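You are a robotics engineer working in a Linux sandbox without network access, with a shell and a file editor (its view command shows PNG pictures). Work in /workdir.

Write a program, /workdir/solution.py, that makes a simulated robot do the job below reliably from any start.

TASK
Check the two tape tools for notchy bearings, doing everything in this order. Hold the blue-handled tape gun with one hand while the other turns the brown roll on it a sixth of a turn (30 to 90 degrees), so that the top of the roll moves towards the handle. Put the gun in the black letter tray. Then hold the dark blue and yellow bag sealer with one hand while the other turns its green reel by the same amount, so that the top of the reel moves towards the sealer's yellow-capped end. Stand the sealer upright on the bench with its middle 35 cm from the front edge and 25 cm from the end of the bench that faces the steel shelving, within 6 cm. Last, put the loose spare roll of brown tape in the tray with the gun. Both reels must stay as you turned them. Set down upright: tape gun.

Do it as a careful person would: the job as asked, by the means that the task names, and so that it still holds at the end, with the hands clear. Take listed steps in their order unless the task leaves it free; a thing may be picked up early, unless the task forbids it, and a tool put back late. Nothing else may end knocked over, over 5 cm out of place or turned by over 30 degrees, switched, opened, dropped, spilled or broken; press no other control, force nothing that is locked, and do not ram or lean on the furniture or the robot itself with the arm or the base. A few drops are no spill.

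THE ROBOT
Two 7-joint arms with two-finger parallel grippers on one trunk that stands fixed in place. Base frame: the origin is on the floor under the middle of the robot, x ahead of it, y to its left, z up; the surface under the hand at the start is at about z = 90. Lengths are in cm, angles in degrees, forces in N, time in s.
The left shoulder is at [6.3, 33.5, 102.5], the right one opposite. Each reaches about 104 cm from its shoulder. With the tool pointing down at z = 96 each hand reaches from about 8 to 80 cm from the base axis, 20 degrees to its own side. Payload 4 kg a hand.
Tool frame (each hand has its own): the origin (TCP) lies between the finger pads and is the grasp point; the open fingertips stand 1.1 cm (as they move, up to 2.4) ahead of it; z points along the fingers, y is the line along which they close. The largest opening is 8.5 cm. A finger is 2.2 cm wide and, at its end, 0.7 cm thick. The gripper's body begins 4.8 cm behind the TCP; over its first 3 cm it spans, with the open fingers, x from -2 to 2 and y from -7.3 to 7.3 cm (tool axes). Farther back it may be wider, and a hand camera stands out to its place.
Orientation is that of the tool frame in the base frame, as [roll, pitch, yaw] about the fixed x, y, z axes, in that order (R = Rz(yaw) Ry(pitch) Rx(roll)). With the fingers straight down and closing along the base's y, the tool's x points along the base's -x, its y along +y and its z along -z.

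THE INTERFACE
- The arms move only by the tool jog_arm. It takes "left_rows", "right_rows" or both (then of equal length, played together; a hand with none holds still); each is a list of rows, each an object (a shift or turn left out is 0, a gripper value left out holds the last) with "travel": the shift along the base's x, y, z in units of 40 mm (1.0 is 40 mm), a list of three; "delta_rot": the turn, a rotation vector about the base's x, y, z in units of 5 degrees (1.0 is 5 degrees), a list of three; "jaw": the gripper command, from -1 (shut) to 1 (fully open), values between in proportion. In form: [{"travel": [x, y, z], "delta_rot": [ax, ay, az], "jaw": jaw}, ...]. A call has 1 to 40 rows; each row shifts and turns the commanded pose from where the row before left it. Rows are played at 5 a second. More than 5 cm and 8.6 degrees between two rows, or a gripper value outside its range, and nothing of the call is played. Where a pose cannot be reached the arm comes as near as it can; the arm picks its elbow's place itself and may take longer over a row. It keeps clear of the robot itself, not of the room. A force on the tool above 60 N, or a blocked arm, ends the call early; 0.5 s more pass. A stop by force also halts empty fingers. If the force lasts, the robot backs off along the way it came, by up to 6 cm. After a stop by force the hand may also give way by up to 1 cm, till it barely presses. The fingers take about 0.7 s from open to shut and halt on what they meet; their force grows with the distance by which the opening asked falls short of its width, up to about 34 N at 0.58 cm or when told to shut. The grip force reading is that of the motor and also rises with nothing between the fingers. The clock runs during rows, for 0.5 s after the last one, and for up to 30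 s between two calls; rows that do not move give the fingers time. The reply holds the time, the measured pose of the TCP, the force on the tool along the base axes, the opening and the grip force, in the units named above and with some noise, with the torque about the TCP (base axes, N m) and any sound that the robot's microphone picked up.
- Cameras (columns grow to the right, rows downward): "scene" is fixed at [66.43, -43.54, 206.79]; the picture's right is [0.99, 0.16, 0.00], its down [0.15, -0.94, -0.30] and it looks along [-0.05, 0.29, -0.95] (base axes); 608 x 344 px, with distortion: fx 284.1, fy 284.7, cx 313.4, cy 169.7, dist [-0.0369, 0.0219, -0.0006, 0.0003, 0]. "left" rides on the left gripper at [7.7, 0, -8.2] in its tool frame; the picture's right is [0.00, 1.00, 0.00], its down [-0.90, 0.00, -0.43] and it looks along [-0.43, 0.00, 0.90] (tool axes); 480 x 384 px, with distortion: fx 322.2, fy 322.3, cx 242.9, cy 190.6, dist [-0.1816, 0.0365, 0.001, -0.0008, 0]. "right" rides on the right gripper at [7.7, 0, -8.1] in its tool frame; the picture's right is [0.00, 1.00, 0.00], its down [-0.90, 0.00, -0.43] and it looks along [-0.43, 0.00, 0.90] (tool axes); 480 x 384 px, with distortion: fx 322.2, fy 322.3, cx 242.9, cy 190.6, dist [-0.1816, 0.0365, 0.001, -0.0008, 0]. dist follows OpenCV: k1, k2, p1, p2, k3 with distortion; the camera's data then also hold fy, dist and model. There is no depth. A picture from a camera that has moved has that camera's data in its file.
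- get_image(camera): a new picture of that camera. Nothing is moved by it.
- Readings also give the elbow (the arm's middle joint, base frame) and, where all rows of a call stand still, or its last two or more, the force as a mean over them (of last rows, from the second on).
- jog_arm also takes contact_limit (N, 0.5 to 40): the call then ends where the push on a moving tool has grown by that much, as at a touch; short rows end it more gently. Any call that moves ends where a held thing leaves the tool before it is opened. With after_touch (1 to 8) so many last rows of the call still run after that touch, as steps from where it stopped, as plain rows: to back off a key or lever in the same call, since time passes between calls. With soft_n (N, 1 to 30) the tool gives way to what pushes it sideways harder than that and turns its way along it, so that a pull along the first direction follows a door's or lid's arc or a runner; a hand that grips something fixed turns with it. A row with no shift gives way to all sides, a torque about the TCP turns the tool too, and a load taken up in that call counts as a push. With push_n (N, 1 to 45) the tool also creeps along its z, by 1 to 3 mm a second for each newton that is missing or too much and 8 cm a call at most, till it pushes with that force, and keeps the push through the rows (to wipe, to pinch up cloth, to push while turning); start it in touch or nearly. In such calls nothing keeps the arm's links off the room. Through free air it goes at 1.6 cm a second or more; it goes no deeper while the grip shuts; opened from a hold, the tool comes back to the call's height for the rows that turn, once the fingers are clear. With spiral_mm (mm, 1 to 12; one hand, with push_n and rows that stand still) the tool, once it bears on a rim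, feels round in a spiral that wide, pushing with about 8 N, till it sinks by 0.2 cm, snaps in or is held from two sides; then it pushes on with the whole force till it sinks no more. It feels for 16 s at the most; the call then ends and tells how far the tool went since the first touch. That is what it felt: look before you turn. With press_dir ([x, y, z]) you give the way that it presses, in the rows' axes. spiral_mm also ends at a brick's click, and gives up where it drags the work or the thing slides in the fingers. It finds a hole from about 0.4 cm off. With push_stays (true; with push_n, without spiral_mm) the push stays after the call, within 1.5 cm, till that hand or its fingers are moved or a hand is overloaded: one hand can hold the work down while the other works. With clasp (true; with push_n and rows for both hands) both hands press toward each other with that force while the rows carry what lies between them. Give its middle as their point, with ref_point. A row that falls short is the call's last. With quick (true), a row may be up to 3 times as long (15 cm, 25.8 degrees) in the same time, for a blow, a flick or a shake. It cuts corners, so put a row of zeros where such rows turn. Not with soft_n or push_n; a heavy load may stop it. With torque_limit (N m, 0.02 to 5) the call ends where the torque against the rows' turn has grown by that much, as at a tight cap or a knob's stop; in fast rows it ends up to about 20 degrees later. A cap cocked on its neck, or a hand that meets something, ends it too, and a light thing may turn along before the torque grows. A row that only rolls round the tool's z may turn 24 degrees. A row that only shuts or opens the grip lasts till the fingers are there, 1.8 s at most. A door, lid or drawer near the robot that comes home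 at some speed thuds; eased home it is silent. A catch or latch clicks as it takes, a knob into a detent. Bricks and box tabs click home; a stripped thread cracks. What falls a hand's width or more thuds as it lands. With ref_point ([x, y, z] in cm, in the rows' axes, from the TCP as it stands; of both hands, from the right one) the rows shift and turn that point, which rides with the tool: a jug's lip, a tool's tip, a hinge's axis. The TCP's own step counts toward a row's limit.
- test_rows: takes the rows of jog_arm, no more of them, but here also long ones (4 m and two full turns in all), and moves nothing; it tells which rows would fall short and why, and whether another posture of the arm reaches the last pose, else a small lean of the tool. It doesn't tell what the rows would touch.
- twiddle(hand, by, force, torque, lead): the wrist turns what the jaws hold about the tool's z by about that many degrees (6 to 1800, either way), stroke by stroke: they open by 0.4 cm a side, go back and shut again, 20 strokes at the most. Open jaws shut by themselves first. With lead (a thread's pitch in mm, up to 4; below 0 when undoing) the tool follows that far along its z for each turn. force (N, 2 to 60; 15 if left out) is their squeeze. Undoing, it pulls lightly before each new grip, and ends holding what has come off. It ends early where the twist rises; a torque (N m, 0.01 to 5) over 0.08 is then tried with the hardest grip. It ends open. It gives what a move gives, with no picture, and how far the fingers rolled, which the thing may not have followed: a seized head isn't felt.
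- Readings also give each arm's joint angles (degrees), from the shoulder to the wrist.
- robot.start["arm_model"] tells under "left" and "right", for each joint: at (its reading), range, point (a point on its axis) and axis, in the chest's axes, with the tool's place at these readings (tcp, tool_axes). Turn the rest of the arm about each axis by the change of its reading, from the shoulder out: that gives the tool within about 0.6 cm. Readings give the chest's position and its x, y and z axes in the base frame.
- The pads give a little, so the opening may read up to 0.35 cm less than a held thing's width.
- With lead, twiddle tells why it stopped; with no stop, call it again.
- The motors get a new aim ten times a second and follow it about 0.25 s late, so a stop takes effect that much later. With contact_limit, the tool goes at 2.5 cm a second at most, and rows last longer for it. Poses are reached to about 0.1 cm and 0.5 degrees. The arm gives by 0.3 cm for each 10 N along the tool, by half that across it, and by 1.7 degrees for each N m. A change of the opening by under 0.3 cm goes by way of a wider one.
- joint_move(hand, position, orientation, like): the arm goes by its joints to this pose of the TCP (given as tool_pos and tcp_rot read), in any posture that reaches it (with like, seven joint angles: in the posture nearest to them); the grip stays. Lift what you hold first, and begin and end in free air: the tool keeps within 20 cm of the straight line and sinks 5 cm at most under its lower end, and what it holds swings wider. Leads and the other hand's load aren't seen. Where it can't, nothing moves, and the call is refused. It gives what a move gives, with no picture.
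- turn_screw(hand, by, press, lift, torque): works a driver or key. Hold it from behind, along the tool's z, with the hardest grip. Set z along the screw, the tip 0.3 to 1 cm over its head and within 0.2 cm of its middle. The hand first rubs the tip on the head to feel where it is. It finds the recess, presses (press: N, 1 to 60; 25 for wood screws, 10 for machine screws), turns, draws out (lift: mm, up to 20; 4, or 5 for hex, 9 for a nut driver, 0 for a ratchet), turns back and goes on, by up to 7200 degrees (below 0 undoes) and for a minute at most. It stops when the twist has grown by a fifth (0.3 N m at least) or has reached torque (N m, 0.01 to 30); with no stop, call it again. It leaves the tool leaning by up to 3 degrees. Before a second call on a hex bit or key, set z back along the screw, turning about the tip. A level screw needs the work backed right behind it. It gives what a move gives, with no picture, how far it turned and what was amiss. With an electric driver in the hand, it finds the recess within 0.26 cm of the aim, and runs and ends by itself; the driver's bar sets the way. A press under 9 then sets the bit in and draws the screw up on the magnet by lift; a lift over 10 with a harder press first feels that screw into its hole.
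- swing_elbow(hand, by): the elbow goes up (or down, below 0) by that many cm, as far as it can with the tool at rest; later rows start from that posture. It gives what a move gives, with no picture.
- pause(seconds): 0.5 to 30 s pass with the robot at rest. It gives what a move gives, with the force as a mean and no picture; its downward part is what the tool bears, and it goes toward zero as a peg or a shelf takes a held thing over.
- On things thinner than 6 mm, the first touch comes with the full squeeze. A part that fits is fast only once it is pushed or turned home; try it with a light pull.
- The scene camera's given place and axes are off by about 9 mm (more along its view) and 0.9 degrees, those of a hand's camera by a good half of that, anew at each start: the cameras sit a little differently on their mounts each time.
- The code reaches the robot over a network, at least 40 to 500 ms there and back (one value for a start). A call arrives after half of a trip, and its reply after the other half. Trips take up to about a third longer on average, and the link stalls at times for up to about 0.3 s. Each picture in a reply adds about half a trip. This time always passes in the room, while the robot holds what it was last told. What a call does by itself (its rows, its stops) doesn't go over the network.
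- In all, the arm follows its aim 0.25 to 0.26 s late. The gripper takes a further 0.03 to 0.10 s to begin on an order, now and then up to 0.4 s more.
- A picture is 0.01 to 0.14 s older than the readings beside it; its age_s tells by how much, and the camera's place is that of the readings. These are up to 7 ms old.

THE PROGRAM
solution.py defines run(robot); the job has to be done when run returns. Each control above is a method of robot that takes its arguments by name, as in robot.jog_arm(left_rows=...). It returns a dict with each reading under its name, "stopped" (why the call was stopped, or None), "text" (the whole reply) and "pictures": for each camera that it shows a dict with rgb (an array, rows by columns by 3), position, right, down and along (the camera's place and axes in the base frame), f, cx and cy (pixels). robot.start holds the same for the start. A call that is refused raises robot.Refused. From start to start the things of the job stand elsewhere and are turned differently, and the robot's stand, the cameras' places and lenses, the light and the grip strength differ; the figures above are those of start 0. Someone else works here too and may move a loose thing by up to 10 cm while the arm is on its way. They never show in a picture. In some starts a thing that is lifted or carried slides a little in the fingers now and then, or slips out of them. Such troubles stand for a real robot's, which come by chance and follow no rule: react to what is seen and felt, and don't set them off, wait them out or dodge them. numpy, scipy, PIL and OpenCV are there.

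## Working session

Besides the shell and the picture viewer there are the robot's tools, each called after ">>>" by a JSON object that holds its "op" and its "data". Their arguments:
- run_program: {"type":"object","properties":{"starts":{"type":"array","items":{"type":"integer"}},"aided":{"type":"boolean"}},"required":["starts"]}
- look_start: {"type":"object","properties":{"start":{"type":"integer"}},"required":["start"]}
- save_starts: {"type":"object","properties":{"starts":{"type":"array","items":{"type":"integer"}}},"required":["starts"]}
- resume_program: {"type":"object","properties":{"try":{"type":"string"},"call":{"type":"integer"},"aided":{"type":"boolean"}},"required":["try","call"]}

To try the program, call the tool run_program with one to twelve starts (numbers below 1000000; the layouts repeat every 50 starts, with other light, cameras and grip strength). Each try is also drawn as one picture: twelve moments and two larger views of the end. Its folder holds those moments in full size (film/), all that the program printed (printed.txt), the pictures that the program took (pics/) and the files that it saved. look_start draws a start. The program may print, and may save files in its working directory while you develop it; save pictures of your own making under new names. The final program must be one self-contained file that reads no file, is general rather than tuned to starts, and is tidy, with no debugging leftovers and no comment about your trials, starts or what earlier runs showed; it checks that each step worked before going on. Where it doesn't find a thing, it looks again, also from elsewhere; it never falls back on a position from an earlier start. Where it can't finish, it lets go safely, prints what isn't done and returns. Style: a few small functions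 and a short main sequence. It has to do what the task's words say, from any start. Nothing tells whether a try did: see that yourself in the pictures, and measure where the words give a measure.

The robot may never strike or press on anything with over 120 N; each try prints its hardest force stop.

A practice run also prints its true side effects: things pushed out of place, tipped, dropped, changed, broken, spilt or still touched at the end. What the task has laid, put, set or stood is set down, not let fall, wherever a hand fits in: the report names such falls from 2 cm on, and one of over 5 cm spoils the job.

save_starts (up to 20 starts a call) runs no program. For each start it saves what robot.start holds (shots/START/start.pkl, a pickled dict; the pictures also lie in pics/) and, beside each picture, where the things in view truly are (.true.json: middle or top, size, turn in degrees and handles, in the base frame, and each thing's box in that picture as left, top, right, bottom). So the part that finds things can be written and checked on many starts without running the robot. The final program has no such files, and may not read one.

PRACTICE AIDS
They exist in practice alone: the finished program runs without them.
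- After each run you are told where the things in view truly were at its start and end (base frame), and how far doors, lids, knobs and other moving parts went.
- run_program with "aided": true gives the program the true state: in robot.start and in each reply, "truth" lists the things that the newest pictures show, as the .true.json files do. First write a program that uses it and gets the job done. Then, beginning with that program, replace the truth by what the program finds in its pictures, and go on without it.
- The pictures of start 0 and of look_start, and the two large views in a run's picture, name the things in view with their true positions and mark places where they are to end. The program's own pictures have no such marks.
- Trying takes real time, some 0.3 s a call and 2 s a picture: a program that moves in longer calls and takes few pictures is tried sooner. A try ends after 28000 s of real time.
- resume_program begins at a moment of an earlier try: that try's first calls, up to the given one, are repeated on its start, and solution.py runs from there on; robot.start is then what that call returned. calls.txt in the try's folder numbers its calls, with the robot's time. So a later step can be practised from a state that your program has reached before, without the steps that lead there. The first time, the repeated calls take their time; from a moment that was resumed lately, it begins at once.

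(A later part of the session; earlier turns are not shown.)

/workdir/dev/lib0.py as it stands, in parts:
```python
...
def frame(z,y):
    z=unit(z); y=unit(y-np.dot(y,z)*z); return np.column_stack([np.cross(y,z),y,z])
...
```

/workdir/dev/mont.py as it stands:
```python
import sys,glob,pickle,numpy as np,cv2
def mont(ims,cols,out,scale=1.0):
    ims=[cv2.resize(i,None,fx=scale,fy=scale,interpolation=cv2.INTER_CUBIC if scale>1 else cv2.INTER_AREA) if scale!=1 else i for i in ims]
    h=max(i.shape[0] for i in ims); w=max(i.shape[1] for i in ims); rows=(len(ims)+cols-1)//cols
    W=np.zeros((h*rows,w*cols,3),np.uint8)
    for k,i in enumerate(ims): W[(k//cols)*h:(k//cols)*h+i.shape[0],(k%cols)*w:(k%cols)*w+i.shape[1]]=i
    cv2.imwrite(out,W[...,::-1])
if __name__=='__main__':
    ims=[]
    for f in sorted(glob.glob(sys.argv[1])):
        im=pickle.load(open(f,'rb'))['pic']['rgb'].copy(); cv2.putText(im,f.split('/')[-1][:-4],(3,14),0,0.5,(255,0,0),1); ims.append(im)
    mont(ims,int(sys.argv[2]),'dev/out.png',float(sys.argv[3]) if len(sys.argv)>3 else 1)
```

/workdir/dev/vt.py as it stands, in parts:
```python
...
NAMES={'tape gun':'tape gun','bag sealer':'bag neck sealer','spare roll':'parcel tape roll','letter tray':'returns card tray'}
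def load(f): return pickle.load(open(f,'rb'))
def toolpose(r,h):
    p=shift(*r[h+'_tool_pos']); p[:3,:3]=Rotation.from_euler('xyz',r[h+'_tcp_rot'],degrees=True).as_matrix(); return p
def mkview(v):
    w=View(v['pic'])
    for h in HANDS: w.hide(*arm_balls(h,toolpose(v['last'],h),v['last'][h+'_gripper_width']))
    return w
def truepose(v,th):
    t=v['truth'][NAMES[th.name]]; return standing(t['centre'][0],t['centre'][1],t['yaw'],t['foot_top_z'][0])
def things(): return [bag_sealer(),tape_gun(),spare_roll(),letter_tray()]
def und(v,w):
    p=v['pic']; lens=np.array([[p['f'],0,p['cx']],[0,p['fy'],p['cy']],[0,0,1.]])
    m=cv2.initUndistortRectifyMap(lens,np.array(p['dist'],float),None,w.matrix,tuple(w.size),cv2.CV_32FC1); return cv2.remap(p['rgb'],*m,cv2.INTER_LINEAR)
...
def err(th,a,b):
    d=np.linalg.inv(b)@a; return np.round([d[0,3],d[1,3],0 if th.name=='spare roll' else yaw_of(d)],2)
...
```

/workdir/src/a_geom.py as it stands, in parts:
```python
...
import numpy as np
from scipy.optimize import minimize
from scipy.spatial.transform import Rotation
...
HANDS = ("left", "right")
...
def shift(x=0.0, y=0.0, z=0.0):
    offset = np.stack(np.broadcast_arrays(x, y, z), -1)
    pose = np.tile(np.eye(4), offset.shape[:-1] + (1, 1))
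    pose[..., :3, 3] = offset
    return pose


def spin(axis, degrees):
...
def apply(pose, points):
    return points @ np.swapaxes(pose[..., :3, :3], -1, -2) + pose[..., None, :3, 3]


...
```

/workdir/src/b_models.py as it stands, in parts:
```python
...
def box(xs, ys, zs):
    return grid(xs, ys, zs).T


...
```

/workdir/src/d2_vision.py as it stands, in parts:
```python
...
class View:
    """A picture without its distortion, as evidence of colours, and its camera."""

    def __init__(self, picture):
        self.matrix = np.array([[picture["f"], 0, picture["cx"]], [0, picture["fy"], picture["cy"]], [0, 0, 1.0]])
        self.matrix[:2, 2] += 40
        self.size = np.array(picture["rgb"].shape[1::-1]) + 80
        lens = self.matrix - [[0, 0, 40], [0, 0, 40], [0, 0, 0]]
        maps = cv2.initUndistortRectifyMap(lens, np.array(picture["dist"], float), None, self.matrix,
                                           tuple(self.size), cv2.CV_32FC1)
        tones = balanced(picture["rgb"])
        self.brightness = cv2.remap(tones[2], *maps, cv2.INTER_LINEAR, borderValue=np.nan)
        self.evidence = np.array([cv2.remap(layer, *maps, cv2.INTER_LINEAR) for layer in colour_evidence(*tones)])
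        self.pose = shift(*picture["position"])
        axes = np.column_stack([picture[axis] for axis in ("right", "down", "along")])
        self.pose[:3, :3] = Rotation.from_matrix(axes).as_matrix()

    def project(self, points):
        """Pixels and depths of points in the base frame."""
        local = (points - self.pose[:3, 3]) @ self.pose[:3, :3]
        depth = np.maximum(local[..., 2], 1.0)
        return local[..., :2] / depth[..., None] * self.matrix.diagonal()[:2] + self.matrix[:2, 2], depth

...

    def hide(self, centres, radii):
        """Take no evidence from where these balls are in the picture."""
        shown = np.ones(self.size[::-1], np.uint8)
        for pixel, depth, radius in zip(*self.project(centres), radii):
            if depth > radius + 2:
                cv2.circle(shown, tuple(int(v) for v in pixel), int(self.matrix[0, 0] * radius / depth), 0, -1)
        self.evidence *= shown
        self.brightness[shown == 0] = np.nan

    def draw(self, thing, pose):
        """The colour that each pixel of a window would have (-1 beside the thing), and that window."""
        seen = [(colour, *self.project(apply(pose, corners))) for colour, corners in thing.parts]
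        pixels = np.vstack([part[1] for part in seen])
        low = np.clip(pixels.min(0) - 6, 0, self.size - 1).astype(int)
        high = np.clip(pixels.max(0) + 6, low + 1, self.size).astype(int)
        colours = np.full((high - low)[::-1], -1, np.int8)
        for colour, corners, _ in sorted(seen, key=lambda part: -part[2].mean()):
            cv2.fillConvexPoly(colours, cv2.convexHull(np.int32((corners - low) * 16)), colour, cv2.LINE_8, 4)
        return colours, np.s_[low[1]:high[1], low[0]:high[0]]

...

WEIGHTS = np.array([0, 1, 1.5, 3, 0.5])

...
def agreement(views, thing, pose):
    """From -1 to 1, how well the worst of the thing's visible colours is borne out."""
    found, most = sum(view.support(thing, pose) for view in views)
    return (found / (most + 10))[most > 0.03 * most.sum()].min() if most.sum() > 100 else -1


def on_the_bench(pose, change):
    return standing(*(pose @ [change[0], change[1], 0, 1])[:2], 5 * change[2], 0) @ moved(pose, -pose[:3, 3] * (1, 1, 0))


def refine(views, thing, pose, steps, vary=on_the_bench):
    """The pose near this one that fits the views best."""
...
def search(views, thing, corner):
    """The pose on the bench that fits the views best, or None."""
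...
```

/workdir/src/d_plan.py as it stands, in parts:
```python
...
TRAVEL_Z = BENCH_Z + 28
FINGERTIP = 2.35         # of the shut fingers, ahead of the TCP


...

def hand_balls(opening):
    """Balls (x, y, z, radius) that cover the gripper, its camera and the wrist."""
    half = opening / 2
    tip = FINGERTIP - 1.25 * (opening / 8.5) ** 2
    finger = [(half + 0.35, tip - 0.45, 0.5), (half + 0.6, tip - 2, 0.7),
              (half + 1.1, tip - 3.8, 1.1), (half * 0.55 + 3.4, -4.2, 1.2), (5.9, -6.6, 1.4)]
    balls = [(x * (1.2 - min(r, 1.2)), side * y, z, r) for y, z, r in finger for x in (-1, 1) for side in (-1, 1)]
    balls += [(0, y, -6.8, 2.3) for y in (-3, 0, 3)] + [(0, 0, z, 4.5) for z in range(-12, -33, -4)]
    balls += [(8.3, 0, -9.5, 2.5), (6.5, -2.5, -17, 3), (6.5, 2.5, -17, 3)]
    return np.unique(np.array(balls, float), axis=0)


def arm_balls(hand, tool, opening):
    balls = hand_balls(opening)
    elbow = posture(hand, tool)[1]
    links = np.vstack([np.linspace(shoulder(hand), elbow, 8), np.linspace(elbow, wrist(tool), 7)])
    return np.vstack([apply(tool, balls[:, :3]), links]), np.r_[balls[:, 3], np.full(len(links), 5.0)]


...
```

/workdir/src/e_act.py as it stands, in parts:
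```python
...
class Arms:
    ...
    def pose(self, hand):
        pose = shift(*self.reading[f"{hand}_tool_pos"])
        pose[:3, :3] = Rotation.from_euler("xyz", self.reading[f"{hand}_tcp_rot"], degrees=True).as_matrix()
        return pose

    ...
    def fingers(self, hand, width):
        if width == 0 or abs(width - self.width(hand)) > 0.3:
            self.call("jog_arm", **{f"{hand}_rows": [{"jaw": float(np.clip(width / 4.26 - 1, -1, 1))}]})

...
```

View /workdir/dev/out.png

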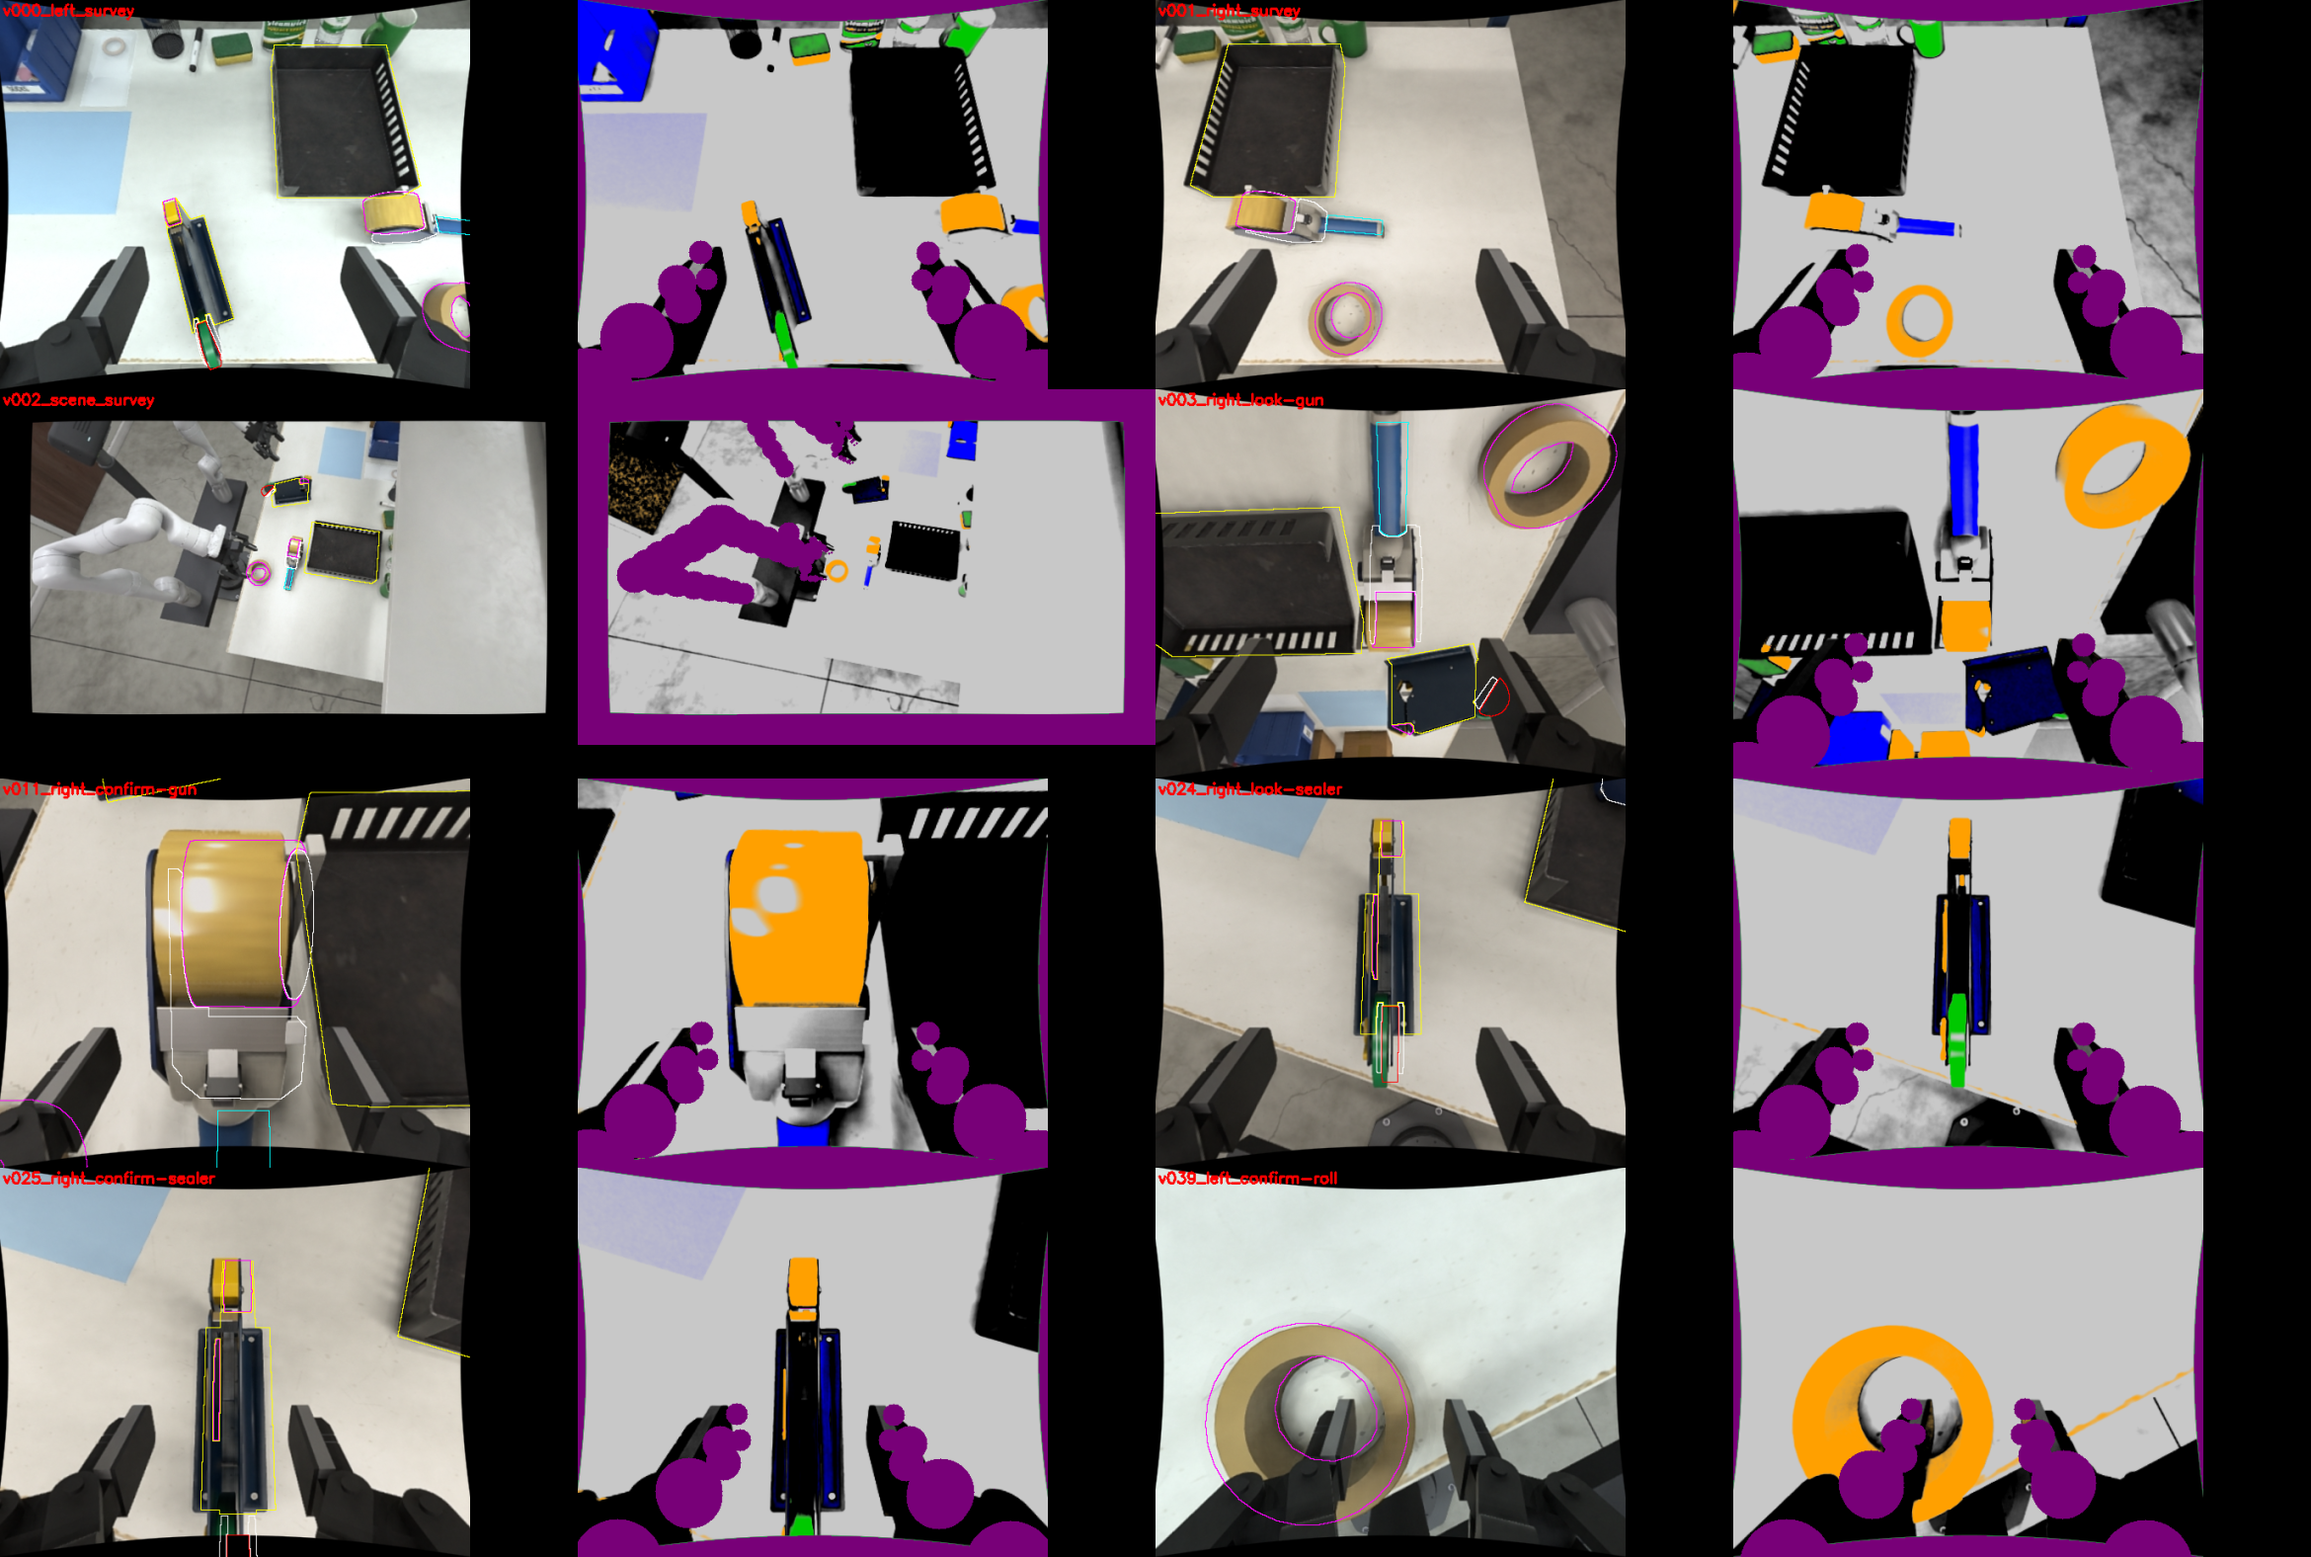

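```bash
cd /workdir && cat > /tmp/t.py <<'E'
exec(open('/workdir/dev/vt.py').read().split("if __name__")[0])
ims=[]
for s in [0,1,2,3,4,5,6,7,8,9,10,11]:
    st=load(f'shots/{s}/start.pkl')
    for h in ['right']:
        v={'pic':st['pictures'][h],'last':st}; w=View(v['pic']); im=und(v,w); T=toolpose(st,h)
        if s<4: print((np.linalg.inv(T)@w.pose).round(3)[:3].ravel(),v['pic']['f'],v['pic']['dist'][:2],im.shape)
        pts=np.array([(1.1,y,1.1) for y in(-4.26,4.26)]); px=w.project(apply(T,pts))[0]
        for p in px:
            p=p.round().astype(int); c=cv2.resize(im[p[1]-35:p[1]+55,p[0]-45:p[0]+45],None,fx=3,fy=3,interpolation=cv2.INTER_NEAREST); cv2.drawMarker(c,(136,106),(255,0,0)); ims.append(c)
mont(ims,6,'dev/out.png')
E
python /tmp/t.py
```

```text
[ 1.00e-03 -9.03e-01 -4.30e-01  7.70e+00  1.00e+00  1.00e-03  1.00e-03
 -2.00e-02 -1.00e-03 -4.30e-01  9.03e-01 -8.23e+00] 322.2 [-0.1816  0.0365] (464, 560, 3)
[-0.00e+00 -9.03e-01 -4.29e-01  7.70e+00  1.00e+00 -1.00e-03  1.00e-03
  2.00e-02 -1.00e-03 -4.29e-01  9.03e-01 -8.24e+00] 322.2 [-0.1816  0.0365] (464, 560, 3)
[ 0.00e+00 -9.03e-01 -4.31e-01  7.66e+00  1.00e+00 -0.00e+00  1.00e-03
  0.00e+00 -0.00e+00 -4.31e-01  9.03e-01 -8.20e+00] 322.2 [-0.1816  0.0365] (464, 560, 3)
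[-1.00e-03 -9.02e-01 -4.31e-01  7.71e+00  1.00e+00 -0.00e+00 -1.00e-03
 -0.00e+00  1.00e-03 -4.31e-01  9.02e-01 -8.21e+00] 322.2 [-0.1816  0.0365] (464, 560, 3)
```

View /workdir/dev/out.png

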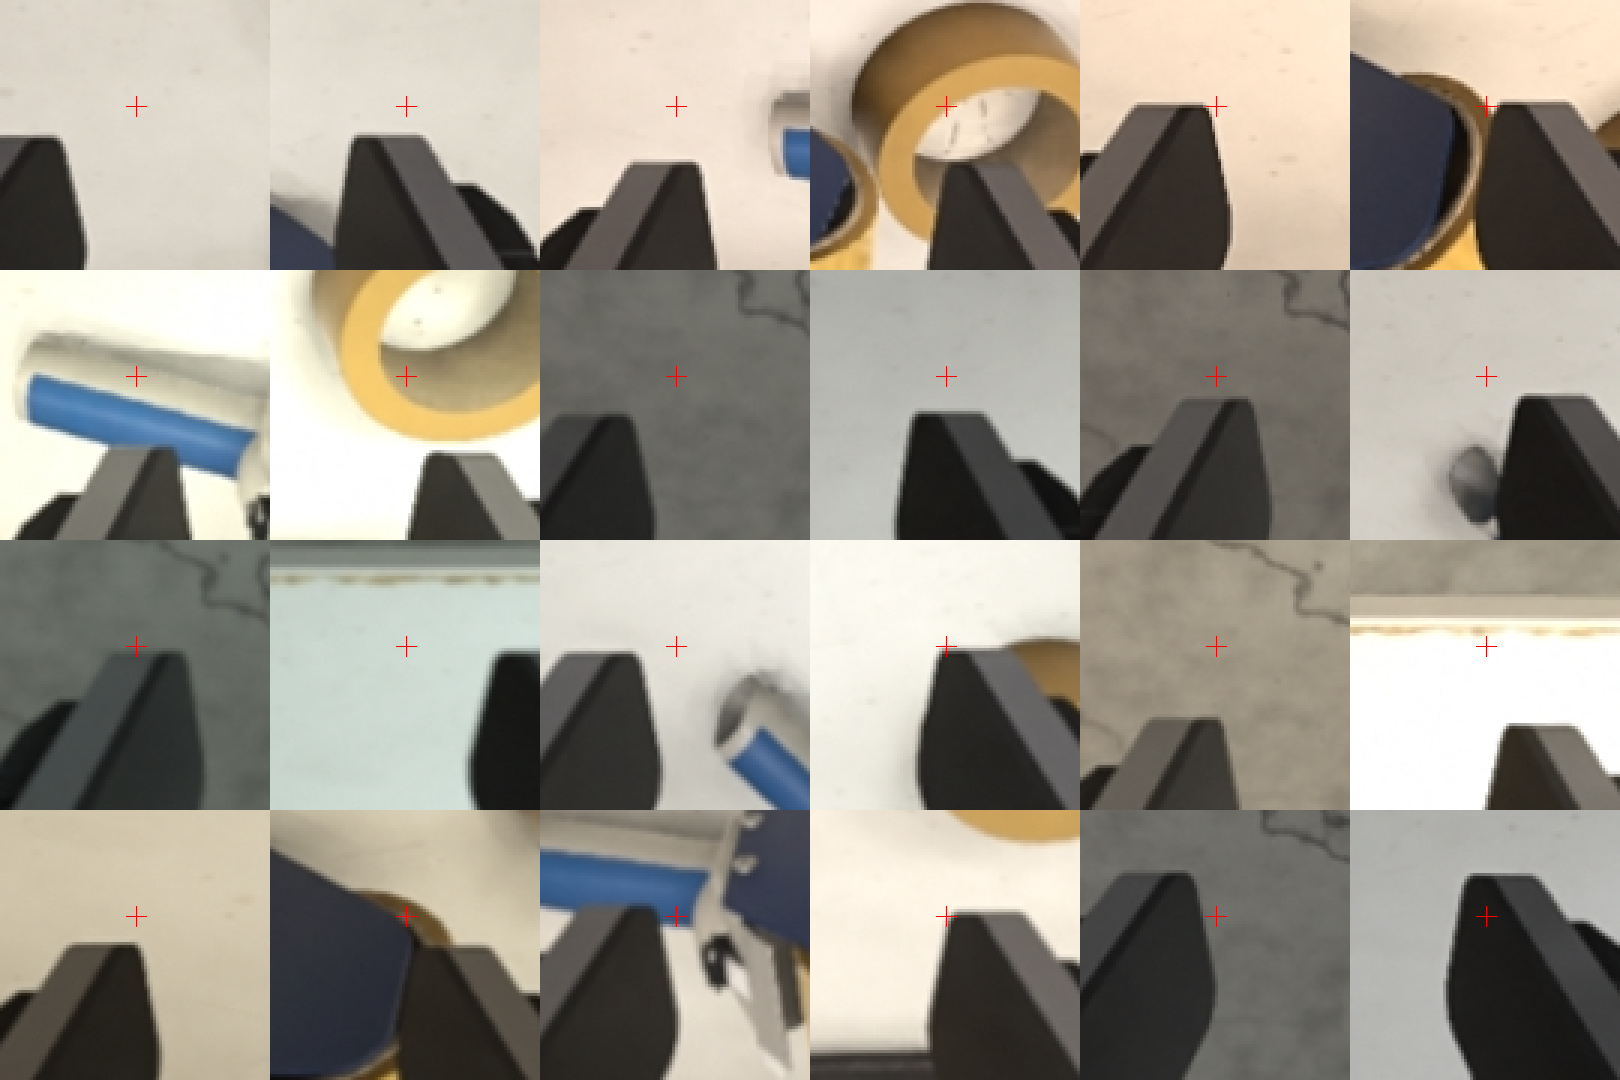

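```bash
cd /workdir && python - <<'E'
p='/workdir/src/d2_vision.py'; s=open(p).read()
s=s.replace("    def __init__(self, picture):","    def __init__(self, picture, mount=np.eye(4)):")
s=s.replace("        self.pose[:3, :3] = Rotation.from_matrix(axes).as_matrix()\n","        self.pose[:3, :3] = Rotation.from_matrix(axes).as_matrix()\n        self.pose = self.pose @ mount\n")
a=s.index("    def hide(self"); b=s.index("    def draw(self")
s=s[:a]+'''    def hide_arm(self, hand, tool, opening):
        """Take no evidence from where this arm is in the picture."""
        shown = np.ones(self.size[::-1], np.uint8)
        centres, radii = arm_balls(hand, tool, opening)
        for pixel, depth, radius in zip(*self.project(centres), radii):
            if depth > radius + 2:
                cv2.circle(shown, tuple(int(v) for v in pixel), int(self.matrix[0, 0] * radius / depth), 0, -1)
        for piece in finger_pieces(opening):
            pixels, depths = self.project(apply(tool, piece))
            if depths.min() > 1:
                cv2.fillConvexPoly(shown, cv2.convexHull(np.int32(pixels)), 0)
        self.evidence *= shown
        self.brightness[shown == 0] = np.nan

'''+s[b:]
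s=s.replace('''WEIGHTS = ''','''def finger_pieces(opening):
    """The corners of convex pieces that cover the fingers, in the tool frame."""
    half, tip = opening / 2, fingertip(opening)
    pad = box((-1.2, 1.2), (half - 0.15, half + 0.9), (tip + 0.1, tip - 3.8))
    knuckle = box((-1.6, 1.6), (half + 0.5, half + 2.3), (tip - 3.0, tip - 5.0))
    root = box((-2, 2), (1.5 + half / 3, 7.3), (-6.5, -6.5))
    return [np.vstack(piece) * (1, side, 1) for piece in ((pad, knuckle), (knuckle, root)) for side in (-1, 1)]


TIP_CORNERS = np.array([(1.1, -4.26, 1.1), (1.1, 4.26, 1.1)])


def tip_pixels(views, tool):
    backdrop = np.nan_to_num(np.fmax.reduce([view.brightness for view in views]), nan=1).clip(0, 0.7)
    template = cv2.fillConvexPoly(np.ones((40, 32), np.float32), np.int32([(0, 10), (20, 10), (25, 39), (0, 39)]), 0)
    found = []
    for (u, v), flip in zip(np.int32(views[-1].project(apply(tool, TIP_CORNERS))[0]), (1, -1)):
        window = backdrop[v - 50:v + 70, u - 60:u + 61][:, ::flip]
        match = cv2.matchTemplate(np.ascontiguousarray(window), template, cv2.TM_CCOEFF)
        row, column = np.unravel_index(match.argmax(), match.shape)
        found.append((u + flip * (column - 40), v + row - 40))
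    return np.array(found, float)


def mount_error(views, tool):
    """How a hand's camera really sits, from where its views (the last from this tool pose)
    show the inner corners of the wide open fingers."""
    seen, view = tip_pixels(views, tool), views[-1]

    def mount(change):
        return shift(*change[:3]) @ spin("x", change[3]) @ spin("y", change[4]) @ spin("z", change[5])

    def misfit(change):
        tips = apply(view.pose @ np.linalg.inv(view.pose @ mount(change)) @ tool, TIP_CORNERS)
        return np.r_[(view.project(tips)[0] - seen).ravel(), change / 0.4]

    return mount(least_squares(misfit, np.zeros(6)).x)


WEIGHTS = ''')
open(p,'w').write(s)
p='/workdir/src/a_geom.py'; s=open(p).read()
s=s.replace("import minimize","import least_squares, minimize")
open(p,'w').write(s)
p='/workdir/src/d_plan.py'; s=open(p).read()
s=s.replace('''def hand_balls(opening):''','''def fingertip(opening):
    """How far the fingertips stand ahead of the TCP."""
    return 2.35 - 1.25 * (opening / 8.5) ** 2


def hand_balls(opening):''').replace('''    half = opening / 2
    tip = FINGERTIP - 1.25 * (opening / 8.5) ** 2
''','''    half, tip = opening / 2, fingertip(opening)
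''').replace("FINGERTIP = 2.35         # of the shut fingers, ahead of the TCP\n","").replace("FINGERTIP","fingertip(0)")
open(p,'w').write(s)
p='/workdir/dev/vt.py'; s=open(p).read()
s=s.replace('''def mkview(v):
    w=View(v['pic'])
    for h in HANDS: w.hide(*arm_balls(h,toolpose(v['last'],h),v['last'][h+'_gripper_width']))
    return w''','''_M={}
def mount(f,cam):
    import os,re
    d=os.path.dirname(f)
    if cam=='scene': return np.eye(4)
    if (d,cam) not in _M:
        vs=[load(g) for g in sorted(glob.glob(d+f'/v*_{cam}_survey.pkl'))]
        n=int(re.search(r'start(\\d+)',d).group(1)); ws=[]
        if os.path.exists(d+f'/start_{cam}.pkl'): ws=[View(load(d+f'/start_{cam}.pkl'))]
        elif n<50: ws=[View(load(f'/workdir/shots/{n}/start.pkl')['pictures'][cam])]
        _M[d,cam]=mount_error(ws+[View(vs[0]['pic'])],toolpose(vs[0]['last'],cam))
    return _M[d,cam]
def mkview(v,M=None):
    w=View(v['pic'],mount(v['f'],v['cam']) if M is None else M)
    for h in HANDS: w.hide_arm(h,toolpose(v['last'],h),v['last'][h+'_gripper_width'])
    return w''').replace("def load(f): return pickle.load(open(f,'rb'))","def load(f):\n    v=pickle.load(open(f,'rb'))\n    if 'pic' in v: v['f']=f\n    return v")
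open(p,'w').write(s)
E
cat > /tmp/t.py <<'E'
exec(open('/workdir/dev/vt.py').read().split("if __name__")[0])
D=[];ims=[]
for s in range(50):
    st=load(f'shots/{s}/start.pkl')
    for h in HANDS:
        w=View(st['pictures'][h]); T=toolpose(st,h)
        px=tip_pixels([w],T); D.append((px-w.project(apply(T,TIP_CORNERS))[0]).ravel())
        if s<12:
            im=und({'pic':st['pictures'][h]},w)
            for p in px.astype(int):
                c=cv2.resize(im[p[1]-20:p[1]+30,p[0]-25:p[0]+25],None,fx=3,fy=3,interpolation=cv2.INTER_NEAREST); cv2.drawMarker(c,(76,61),(255,0,0),markerSize=8); ims.append(c)
D=np.array(D); E=np.c_[(D[:,0]+D[:,2])/2,(D[:,1]+D[:,3])/2,D[:,2]-D[:,0],D[:,3]-D[:,1]]
ok=abs(E[:,3])<8; print(ok.sum(),E[ok].mean(0),E[ok].std(0),np.median(E,0)); print(E[~ok].round())
mont(ims,12,'dev/out.png')
E
python /tmp/t.py
```

```text
84 [-1.46643776  7.05154305 -0.51225377  0.41406356] [ 8.54580716 10.39758435 12.66033982  2.12382269] [-0.76373982  6.30189108 -0.67216963  0.09477995]
[[  6.  17. -10.  25.]
 [-25.  -9. -12. -58.]
 [-20.  -7. -60. -31.]
 [  9.   8.  -3. -49.]
 [ -0.   9.  -4. -22.]
 [-17. -11. -54. -46.]
 [-27.  26. -37.  13.]
 [-15.  -7. -61. -49.]
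 [  5. -19.   7. -36.]
 [-27.  16. -42.  16.]
 [ 21. -10.  28. -11.]
 [  0.  -1.  16. -18.]
 [ 20.  -2.  22. -20.]
 [-19.  15.   1.  13.]
 [ 10.   6. -22. -17.]
 [-21. -15. -39. -35.]]
```

View /workdir/dev/out.png

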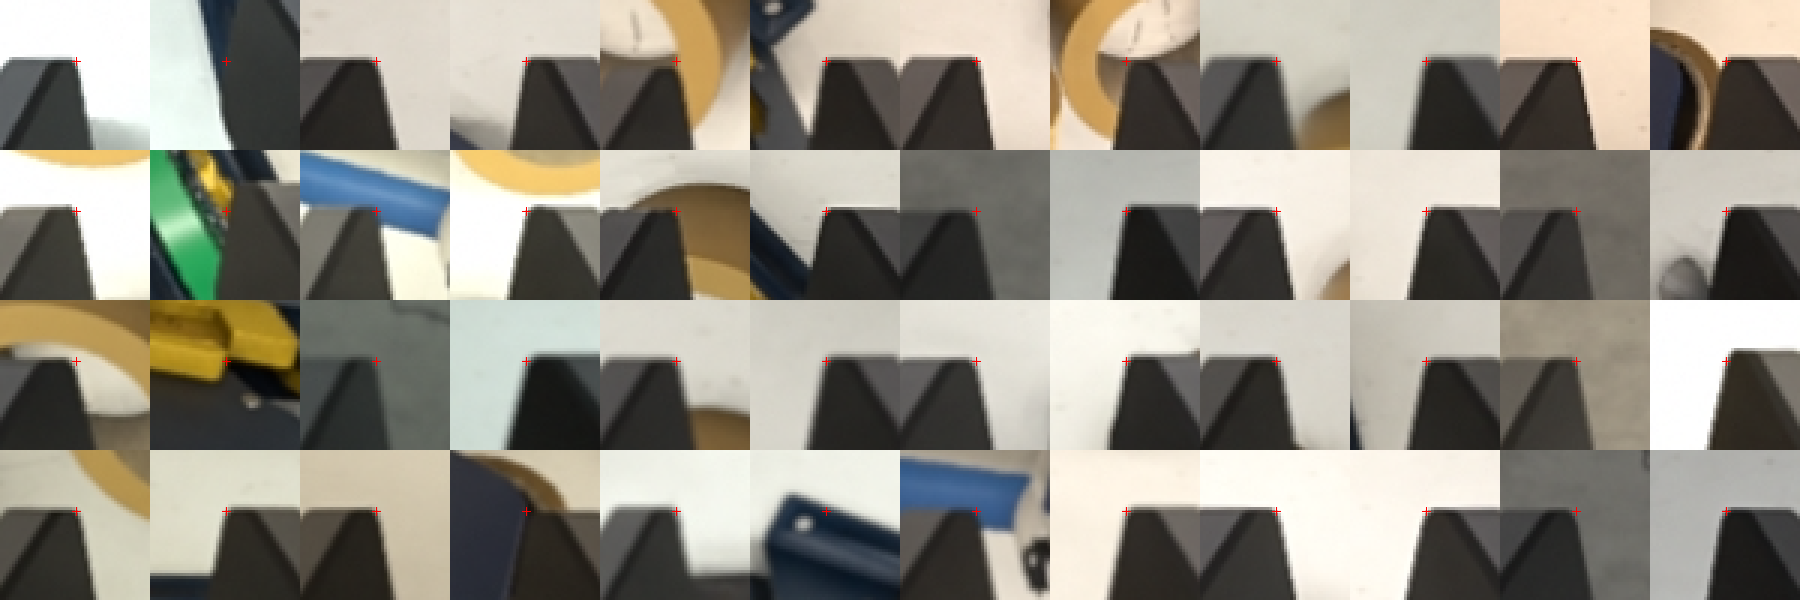

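```bash
cd /workdir && sed -i 's/TIP_CORNERS = np.array(\[(1.1, -4.26, 1.1), (1.1, 4.26, 1.1)\])/TIP_CORNERS = np.array([(0.87, -4.26, 1.0), (0.87, 4.26, 1.0)])/' src/d2_vision.py && cat > dev/vlocal.py <<'E'
exec(open('/workdir/dev/vt.py').read().split("if __name__")[0])
T={t.name.split()[1]:t for t in things()}; R={}; rng=np.random.default_rng(0); quiet='-q' in sys.argv
for f in sum([sorted(glob.glob(a)) for a in sys.argv[1:] if a!='-q'],[]):
    tag=f.split('_')[-1][:-4]
    if not tag.startswith(('look','confirm')): continue
    v=load(f); th=T[tag.split('-')[1]]; w=mkview(v); p0=truepose(v,th); t0=time.time()
    if v['truth'][NAMES[th.name]]['tilt']>3: continue
    p=refine([w],th,on_the_bench(p0,rng.normal(0,0.6,3)),[1.5,0.5]); e=err(th,p,p0); R.setdefault(tag,[]).append(e); a=agreement([w],th,p)
    if not quiet or abs(e[:2]).max()>0.6 or abs(e[2])>3 or a<0.4: print(f[5:-4],e,'agree %.2f true %.2f'%(a,agreement([w],th,p0)),'%.2fs'%(time.time()-t0))
for k,e in R.items(): print(k,len(e),np.mean(e,0).round(2),np.std(e,0).round(2))
if not quiet:
  for k,M in _M.items(): print(k,M[:3,3].round(2),Rotation.from_matrix(M[:3,:3]).as_rotvec(degrees=True).round(2))
E
python dev/vlocal.py 'runs/011_*/v*.pkl' | cut -c1-130
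```

```text
011_start0/v003_right_look-gun [-0.26  0.46  0.89] agree 0.65 true 0.52 0.02s
011_start0/v004_right_confirm-gun [-0.1   0.81 -1.68] agree 0.61 true 0.61 0.02s
011_start0/v005_right_confirm-gun [-0.   -0.07 -4.59] agree 0.52 true 0.46 0.03s
011_start0/v008_right_look-gun [-0.22  0.51  0.26] agree 0.64 true 0.51 0.02s
011_start0/v009_right_look-gun [-0.35  0.18 -0.25] agree 0.63 true 0.50 0.02s
011_start0/v010_right_confirm-gun [-0.29  0.14  0.35] agree 0.67 true 0.60 0.02s
011_start0/v011_right_confirm-gun [-0.17  0.1   0.56] agree 0.13 true 0.11 0.03s
011_start0/v017_right_look-gun [-0.38  0.31  0.37] agree 0.77 true 0.59 0.02s
011_start0/v018_left_look-sealer [-0.04 -0.31  0.47] agree 0.39 true 0.35 0.02s
011_start0/v019_left_confirm-sealer [-0.03 -0.52  0.15] agree 0.36 true 0.33 0.03s
011_start0/v020_left_confirm-sealer [-0.09 -0.6   0.29] agree 0.19 true 0.07 0.03s
011_start0/v023_left_look-sealer [ 0.   -0.47  0.21] agree 0.42 true 0.42 0.03s
011_start0/v024_right_look-sealer [ 0.06 -0.01 -0.44] agree 0.61 true 0.52 0.03s
011_start0/v025_right_confirm-sealer [ 0.04 -0.47  0.03] agree 0.72 true 0.64 0.03s
011_start0/v026_right_confirm-sealer [ 0.11  0.42 -0.19] agree 0.64 true 0.68 0.02s
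011_start0/v036_right_look-sealer [ 0.09 -0.09 -0.53] agree 0.52 true 0.52 0.03s
011_start0/v037_left_look-roll [-0.08 -0.03  0.  ] agree 0.67 true 0.66 0.04s
011_start0/v038_left_confirm-roll [-0.06 -0.02  0.  ] agree 0.68 true 0.68 0.03s
011_start0/v039_left_confirm-roll [-0.07  0.09  0.  ] agree 0.84 true 0.81 0.04s
011_start0/v049_left_look-roll [-0.07 -0.03  0.  ] agree 0.68 true 0.67 0.04s
011_start0/v050_left_confirm-roll [-0.05 -0.03  0.  ] agree 0.67 true 0.66 0.04s
011_start0/v051_left_confirm-roll [-0.06  0.05  0.  ] agree 0.71 true 0.70 0.04s
011_start0/v055_left_look-roll [-0.13 -0.03  0.  ] agree 0.69 true 0.66 0.04s
011_start0/v056_left_confirm-roll [-0.14 -0.04  0.  ] agree 0.67 true 0.65 0.03s
011_start0/v057_left_confirm-roll [-0.1   0.04  0.  ] agree 0.74 true 0.71 0.04s
011_start0/v062_left_look-roll [-0.04 -0.06  0.  ] agree 0.75 true 0.74 0.03s
011_start1/v003_right_look-gun [-0.04  0.39 -1.69] agree 0.61 true 0.52 0.02s
011_start1/v004_right_confirm-gun [ 0.08  0.23 -2.56] agree 0.72 true 0.70 0.02s
011_start1/v005_right_confirm-gun [-0.23  0.24 -0.4 ] agree 0.24 true 0.29 0.03s
011_start1/v008_right_look-gun [-0.17  0.38 -1.54] agree 0.66 true 0.58 0.02s
011_start1/v009_right_look-gun [-0.12  1.14 -1.74] agree 0.56 true 0.47 0.02s
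011_start1/v010_right_confirm-gun [-0.34  0.54  0.47] agree 0.64 true 0.50 0.03s
011_start1/v011_right_confirm-gun [-0.17 -0.03  0.63] agree 0.05 true -0.06 0.03s
011_start1/v017_right_look-gun [-0.21  0.25 -0.28] agree 0.71 true 0.63 0.02s
011_start1/v018_left_look-sealer [-0.06 -0.28 -0.82] agree 0.53 true 0.43 0.02s
011_start1/v019_left_confirm-sealer [-0.05 -0.59 -0.65] agree 0.38 true 0.32 0.02s
011_start1/v020_left_confirm-sealer [ 0.01 -0.63 -0.75] agree 0.68 true 0.66 0.03s
011_start1/v023_left_look-sealer [ 0.04 -0.28 -0.67] agree 0.55 true 0.42 0.03s
011_start1/v024_right_look-sealer [-0.02 -0.11 -0.72] agree 0.66 true 0.67 0.02s
011_start1/v025_right_confirm-sealer [ 0.05 -0.48 -0.78] agree 0.65 true 0.67 0.02s
011_start1/v026_right_confirm-sealer [-0.02 -0.06 -0.07] agree 0.73 true 0.72 0.02s
011_start1/v035_right_look-sealer [-0.05 -0.13 -0.63] agree 0.40 true 0.39 0.03s
011_start1/v036_right_look-roll [0.   0.02 0.  ] agree 0.74 true 0.73 0.03s
011_start1/v037_right_confirm-roll [-0.03  0.04  0.  ] agree 0.69 true 0.68 0.03s
011_start1/v038_right_confirm-roll [-0.04  0.    0.  ] agree 0.80 true 0.79 0.04s
011_start1/v044_right_look-roll [ 0.03 -0.11  0.  ] agree 0.72 true 0.71 0.04s
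011_start13/v003_right_look-gun [0.27 0.46 0.68] agree -0.10 true -0.66 0.02s
011_start13/v004_right_confirm-gun [ 0.18  0.39 -3.53] agree 0.68 true 0.46 0.02s
011_start13/v005_right_confirm-gun [-0.18  0.55  0.47] agree 0.50 true 0.34 0.03s
011_start13/v008_right_look-gun [  1.72   0.02 -17.43] agree 0.53 true -0.65 0.02s
011_start13/v009_right_look-gun [-0.06 -0.01 -0.12] agree 0.40 true 0.40 0.02s
011_start13/v010_right_confirm-gun [-0.03  0.31 -0.98] agree 0.65 true 0.53 0.02s
011_start13/v011_right_confirm-gun [ 0.06  0.42 -1.72] agree 0.68 true 0.57 0.03s
011_start13/v018_right_look-gun [-0.02 -0.04 -0.18] agree 0.60 true 0.60 0.02s
011_start13/v019_left_look-gun [-0.15  0.54  0.48] agree 0.62 true 0.50 0.02s
011_start13/v020_left_confirm-gun [-0.17  0.47  0.45] agree 0.66 true 0.56 0.02s
011_start13/v021_left_confirm-gun [-0.15  0.13  1.81] agree 0.11 true 0.13 0.03s
011_start13/v029_left_look-gun [-0.18  0.47  0.5 ] agree 0.71 true 0.60 0.02s
011_start13/v030_left_look-sealer [-0.1  -0.33  0.08] agree 0.24 true 0.13 0.02s
011_start13/v031_left_confirm-sealer [-0.01 -0.7   0.01] agree 0.16 true 0.08 0.03s
011_start13/v032_left_confirm-sealer [ 0.15 -0.75 -0.41] agree 0.58 true 0.53 0.03s
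011_start13/v035_left_look-sealer [-0.09 -0.27  0.07] agree 0.21 true 0.16 0.02s
011_start13/v036_right_look-sealer [-0.01 -0.19 -0.28] agree 0.53 true 0.53 0.02s
011_start13/v037_right_confirm-sealer [-0.05 -0.35  0.32] agree 0.69 true 0.70 0.03s
011_start13/v038_right_confirm-sealer [-0.09 -0.    0.84] agree 0.71 true 0.69 0.03s
011_start13/v046_right_look-sealer [ 0.05 -0.3  -0.54] agree 0.62 true 0.64 0.02s
011_start13/v047_left_look-roll [-0.05 -0.19  0.  ] agree 0.70 true 0.66 0.03s
011_start13/v048_left_confirm-roll [-0.05 -0.15  0.  ] agree 0.71 true 0.69 0.04s
011_start13/v049_left_confirm-roll [ 0.03 -0.14  0.  ] agree 0.84 true 0.80 0.04s
011_start13/v057_left_look-roll [-0.02 -0.31  0.  ] agree 0.78 true 0.73 0.03s
look-gun 14 [-0.01  0.36 -1.43] [0.5  0.29 4.52]
confirm-gun 14 [-0.11  0.3  -0.77] [0.14 0.24 1.76]
look-sealer 12 [-0.01 -0.23 -0.32] [0.06 0.12 0.4 ]
confirm-sealer 12 [ 0.   -0.39 -0.1 ] [0.07 0.33 0.47]
look-roll 8 [-0.05 -0.09  0.  ] [0.05 0.1  0.  ]
confirm-roll 10 [-0.06 -0.02  0.  ] [0.04 0.07 0.  ]
('runs/011_start0', 'right') [ 0.68 -0.04  0.26] [0.02 0.2  0.18]
('runs/011_start0', 'left') [-0.32 -0.18 -0.21] [ 0.03 -0.05  0.09]
('runs/011_start1', 'right') [-0.02 -0.54 -0.34] [0.09 0.06 0.27]
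('runs/011_start1', 'left') [ 0.35 -0.1  -0.8 ] [-0.01  0.02 -0.3 ]
('runs/011_start13', 'right') [-0.1  -0.29 -0.02] [0.06 0.04 0.28]
('runs/011_start13', 'left') [ 0.08  0.1  -0.26] [-0.03 -0.03 -0.25]
```

```bash
cd /workdir && python dev/vt.py 4 0.85 'runs/011_start13/v003*' 'runs/011_start13/v021*' 'runs/011_start13/v031*' 'runs/011_start13/v047*' 'runs/011_start1/v005*' 'runs/011_start1/v020*' 'runs/011_start1/v001*' 'runs/011_start1/v045*'
```

```text
(no output)
```

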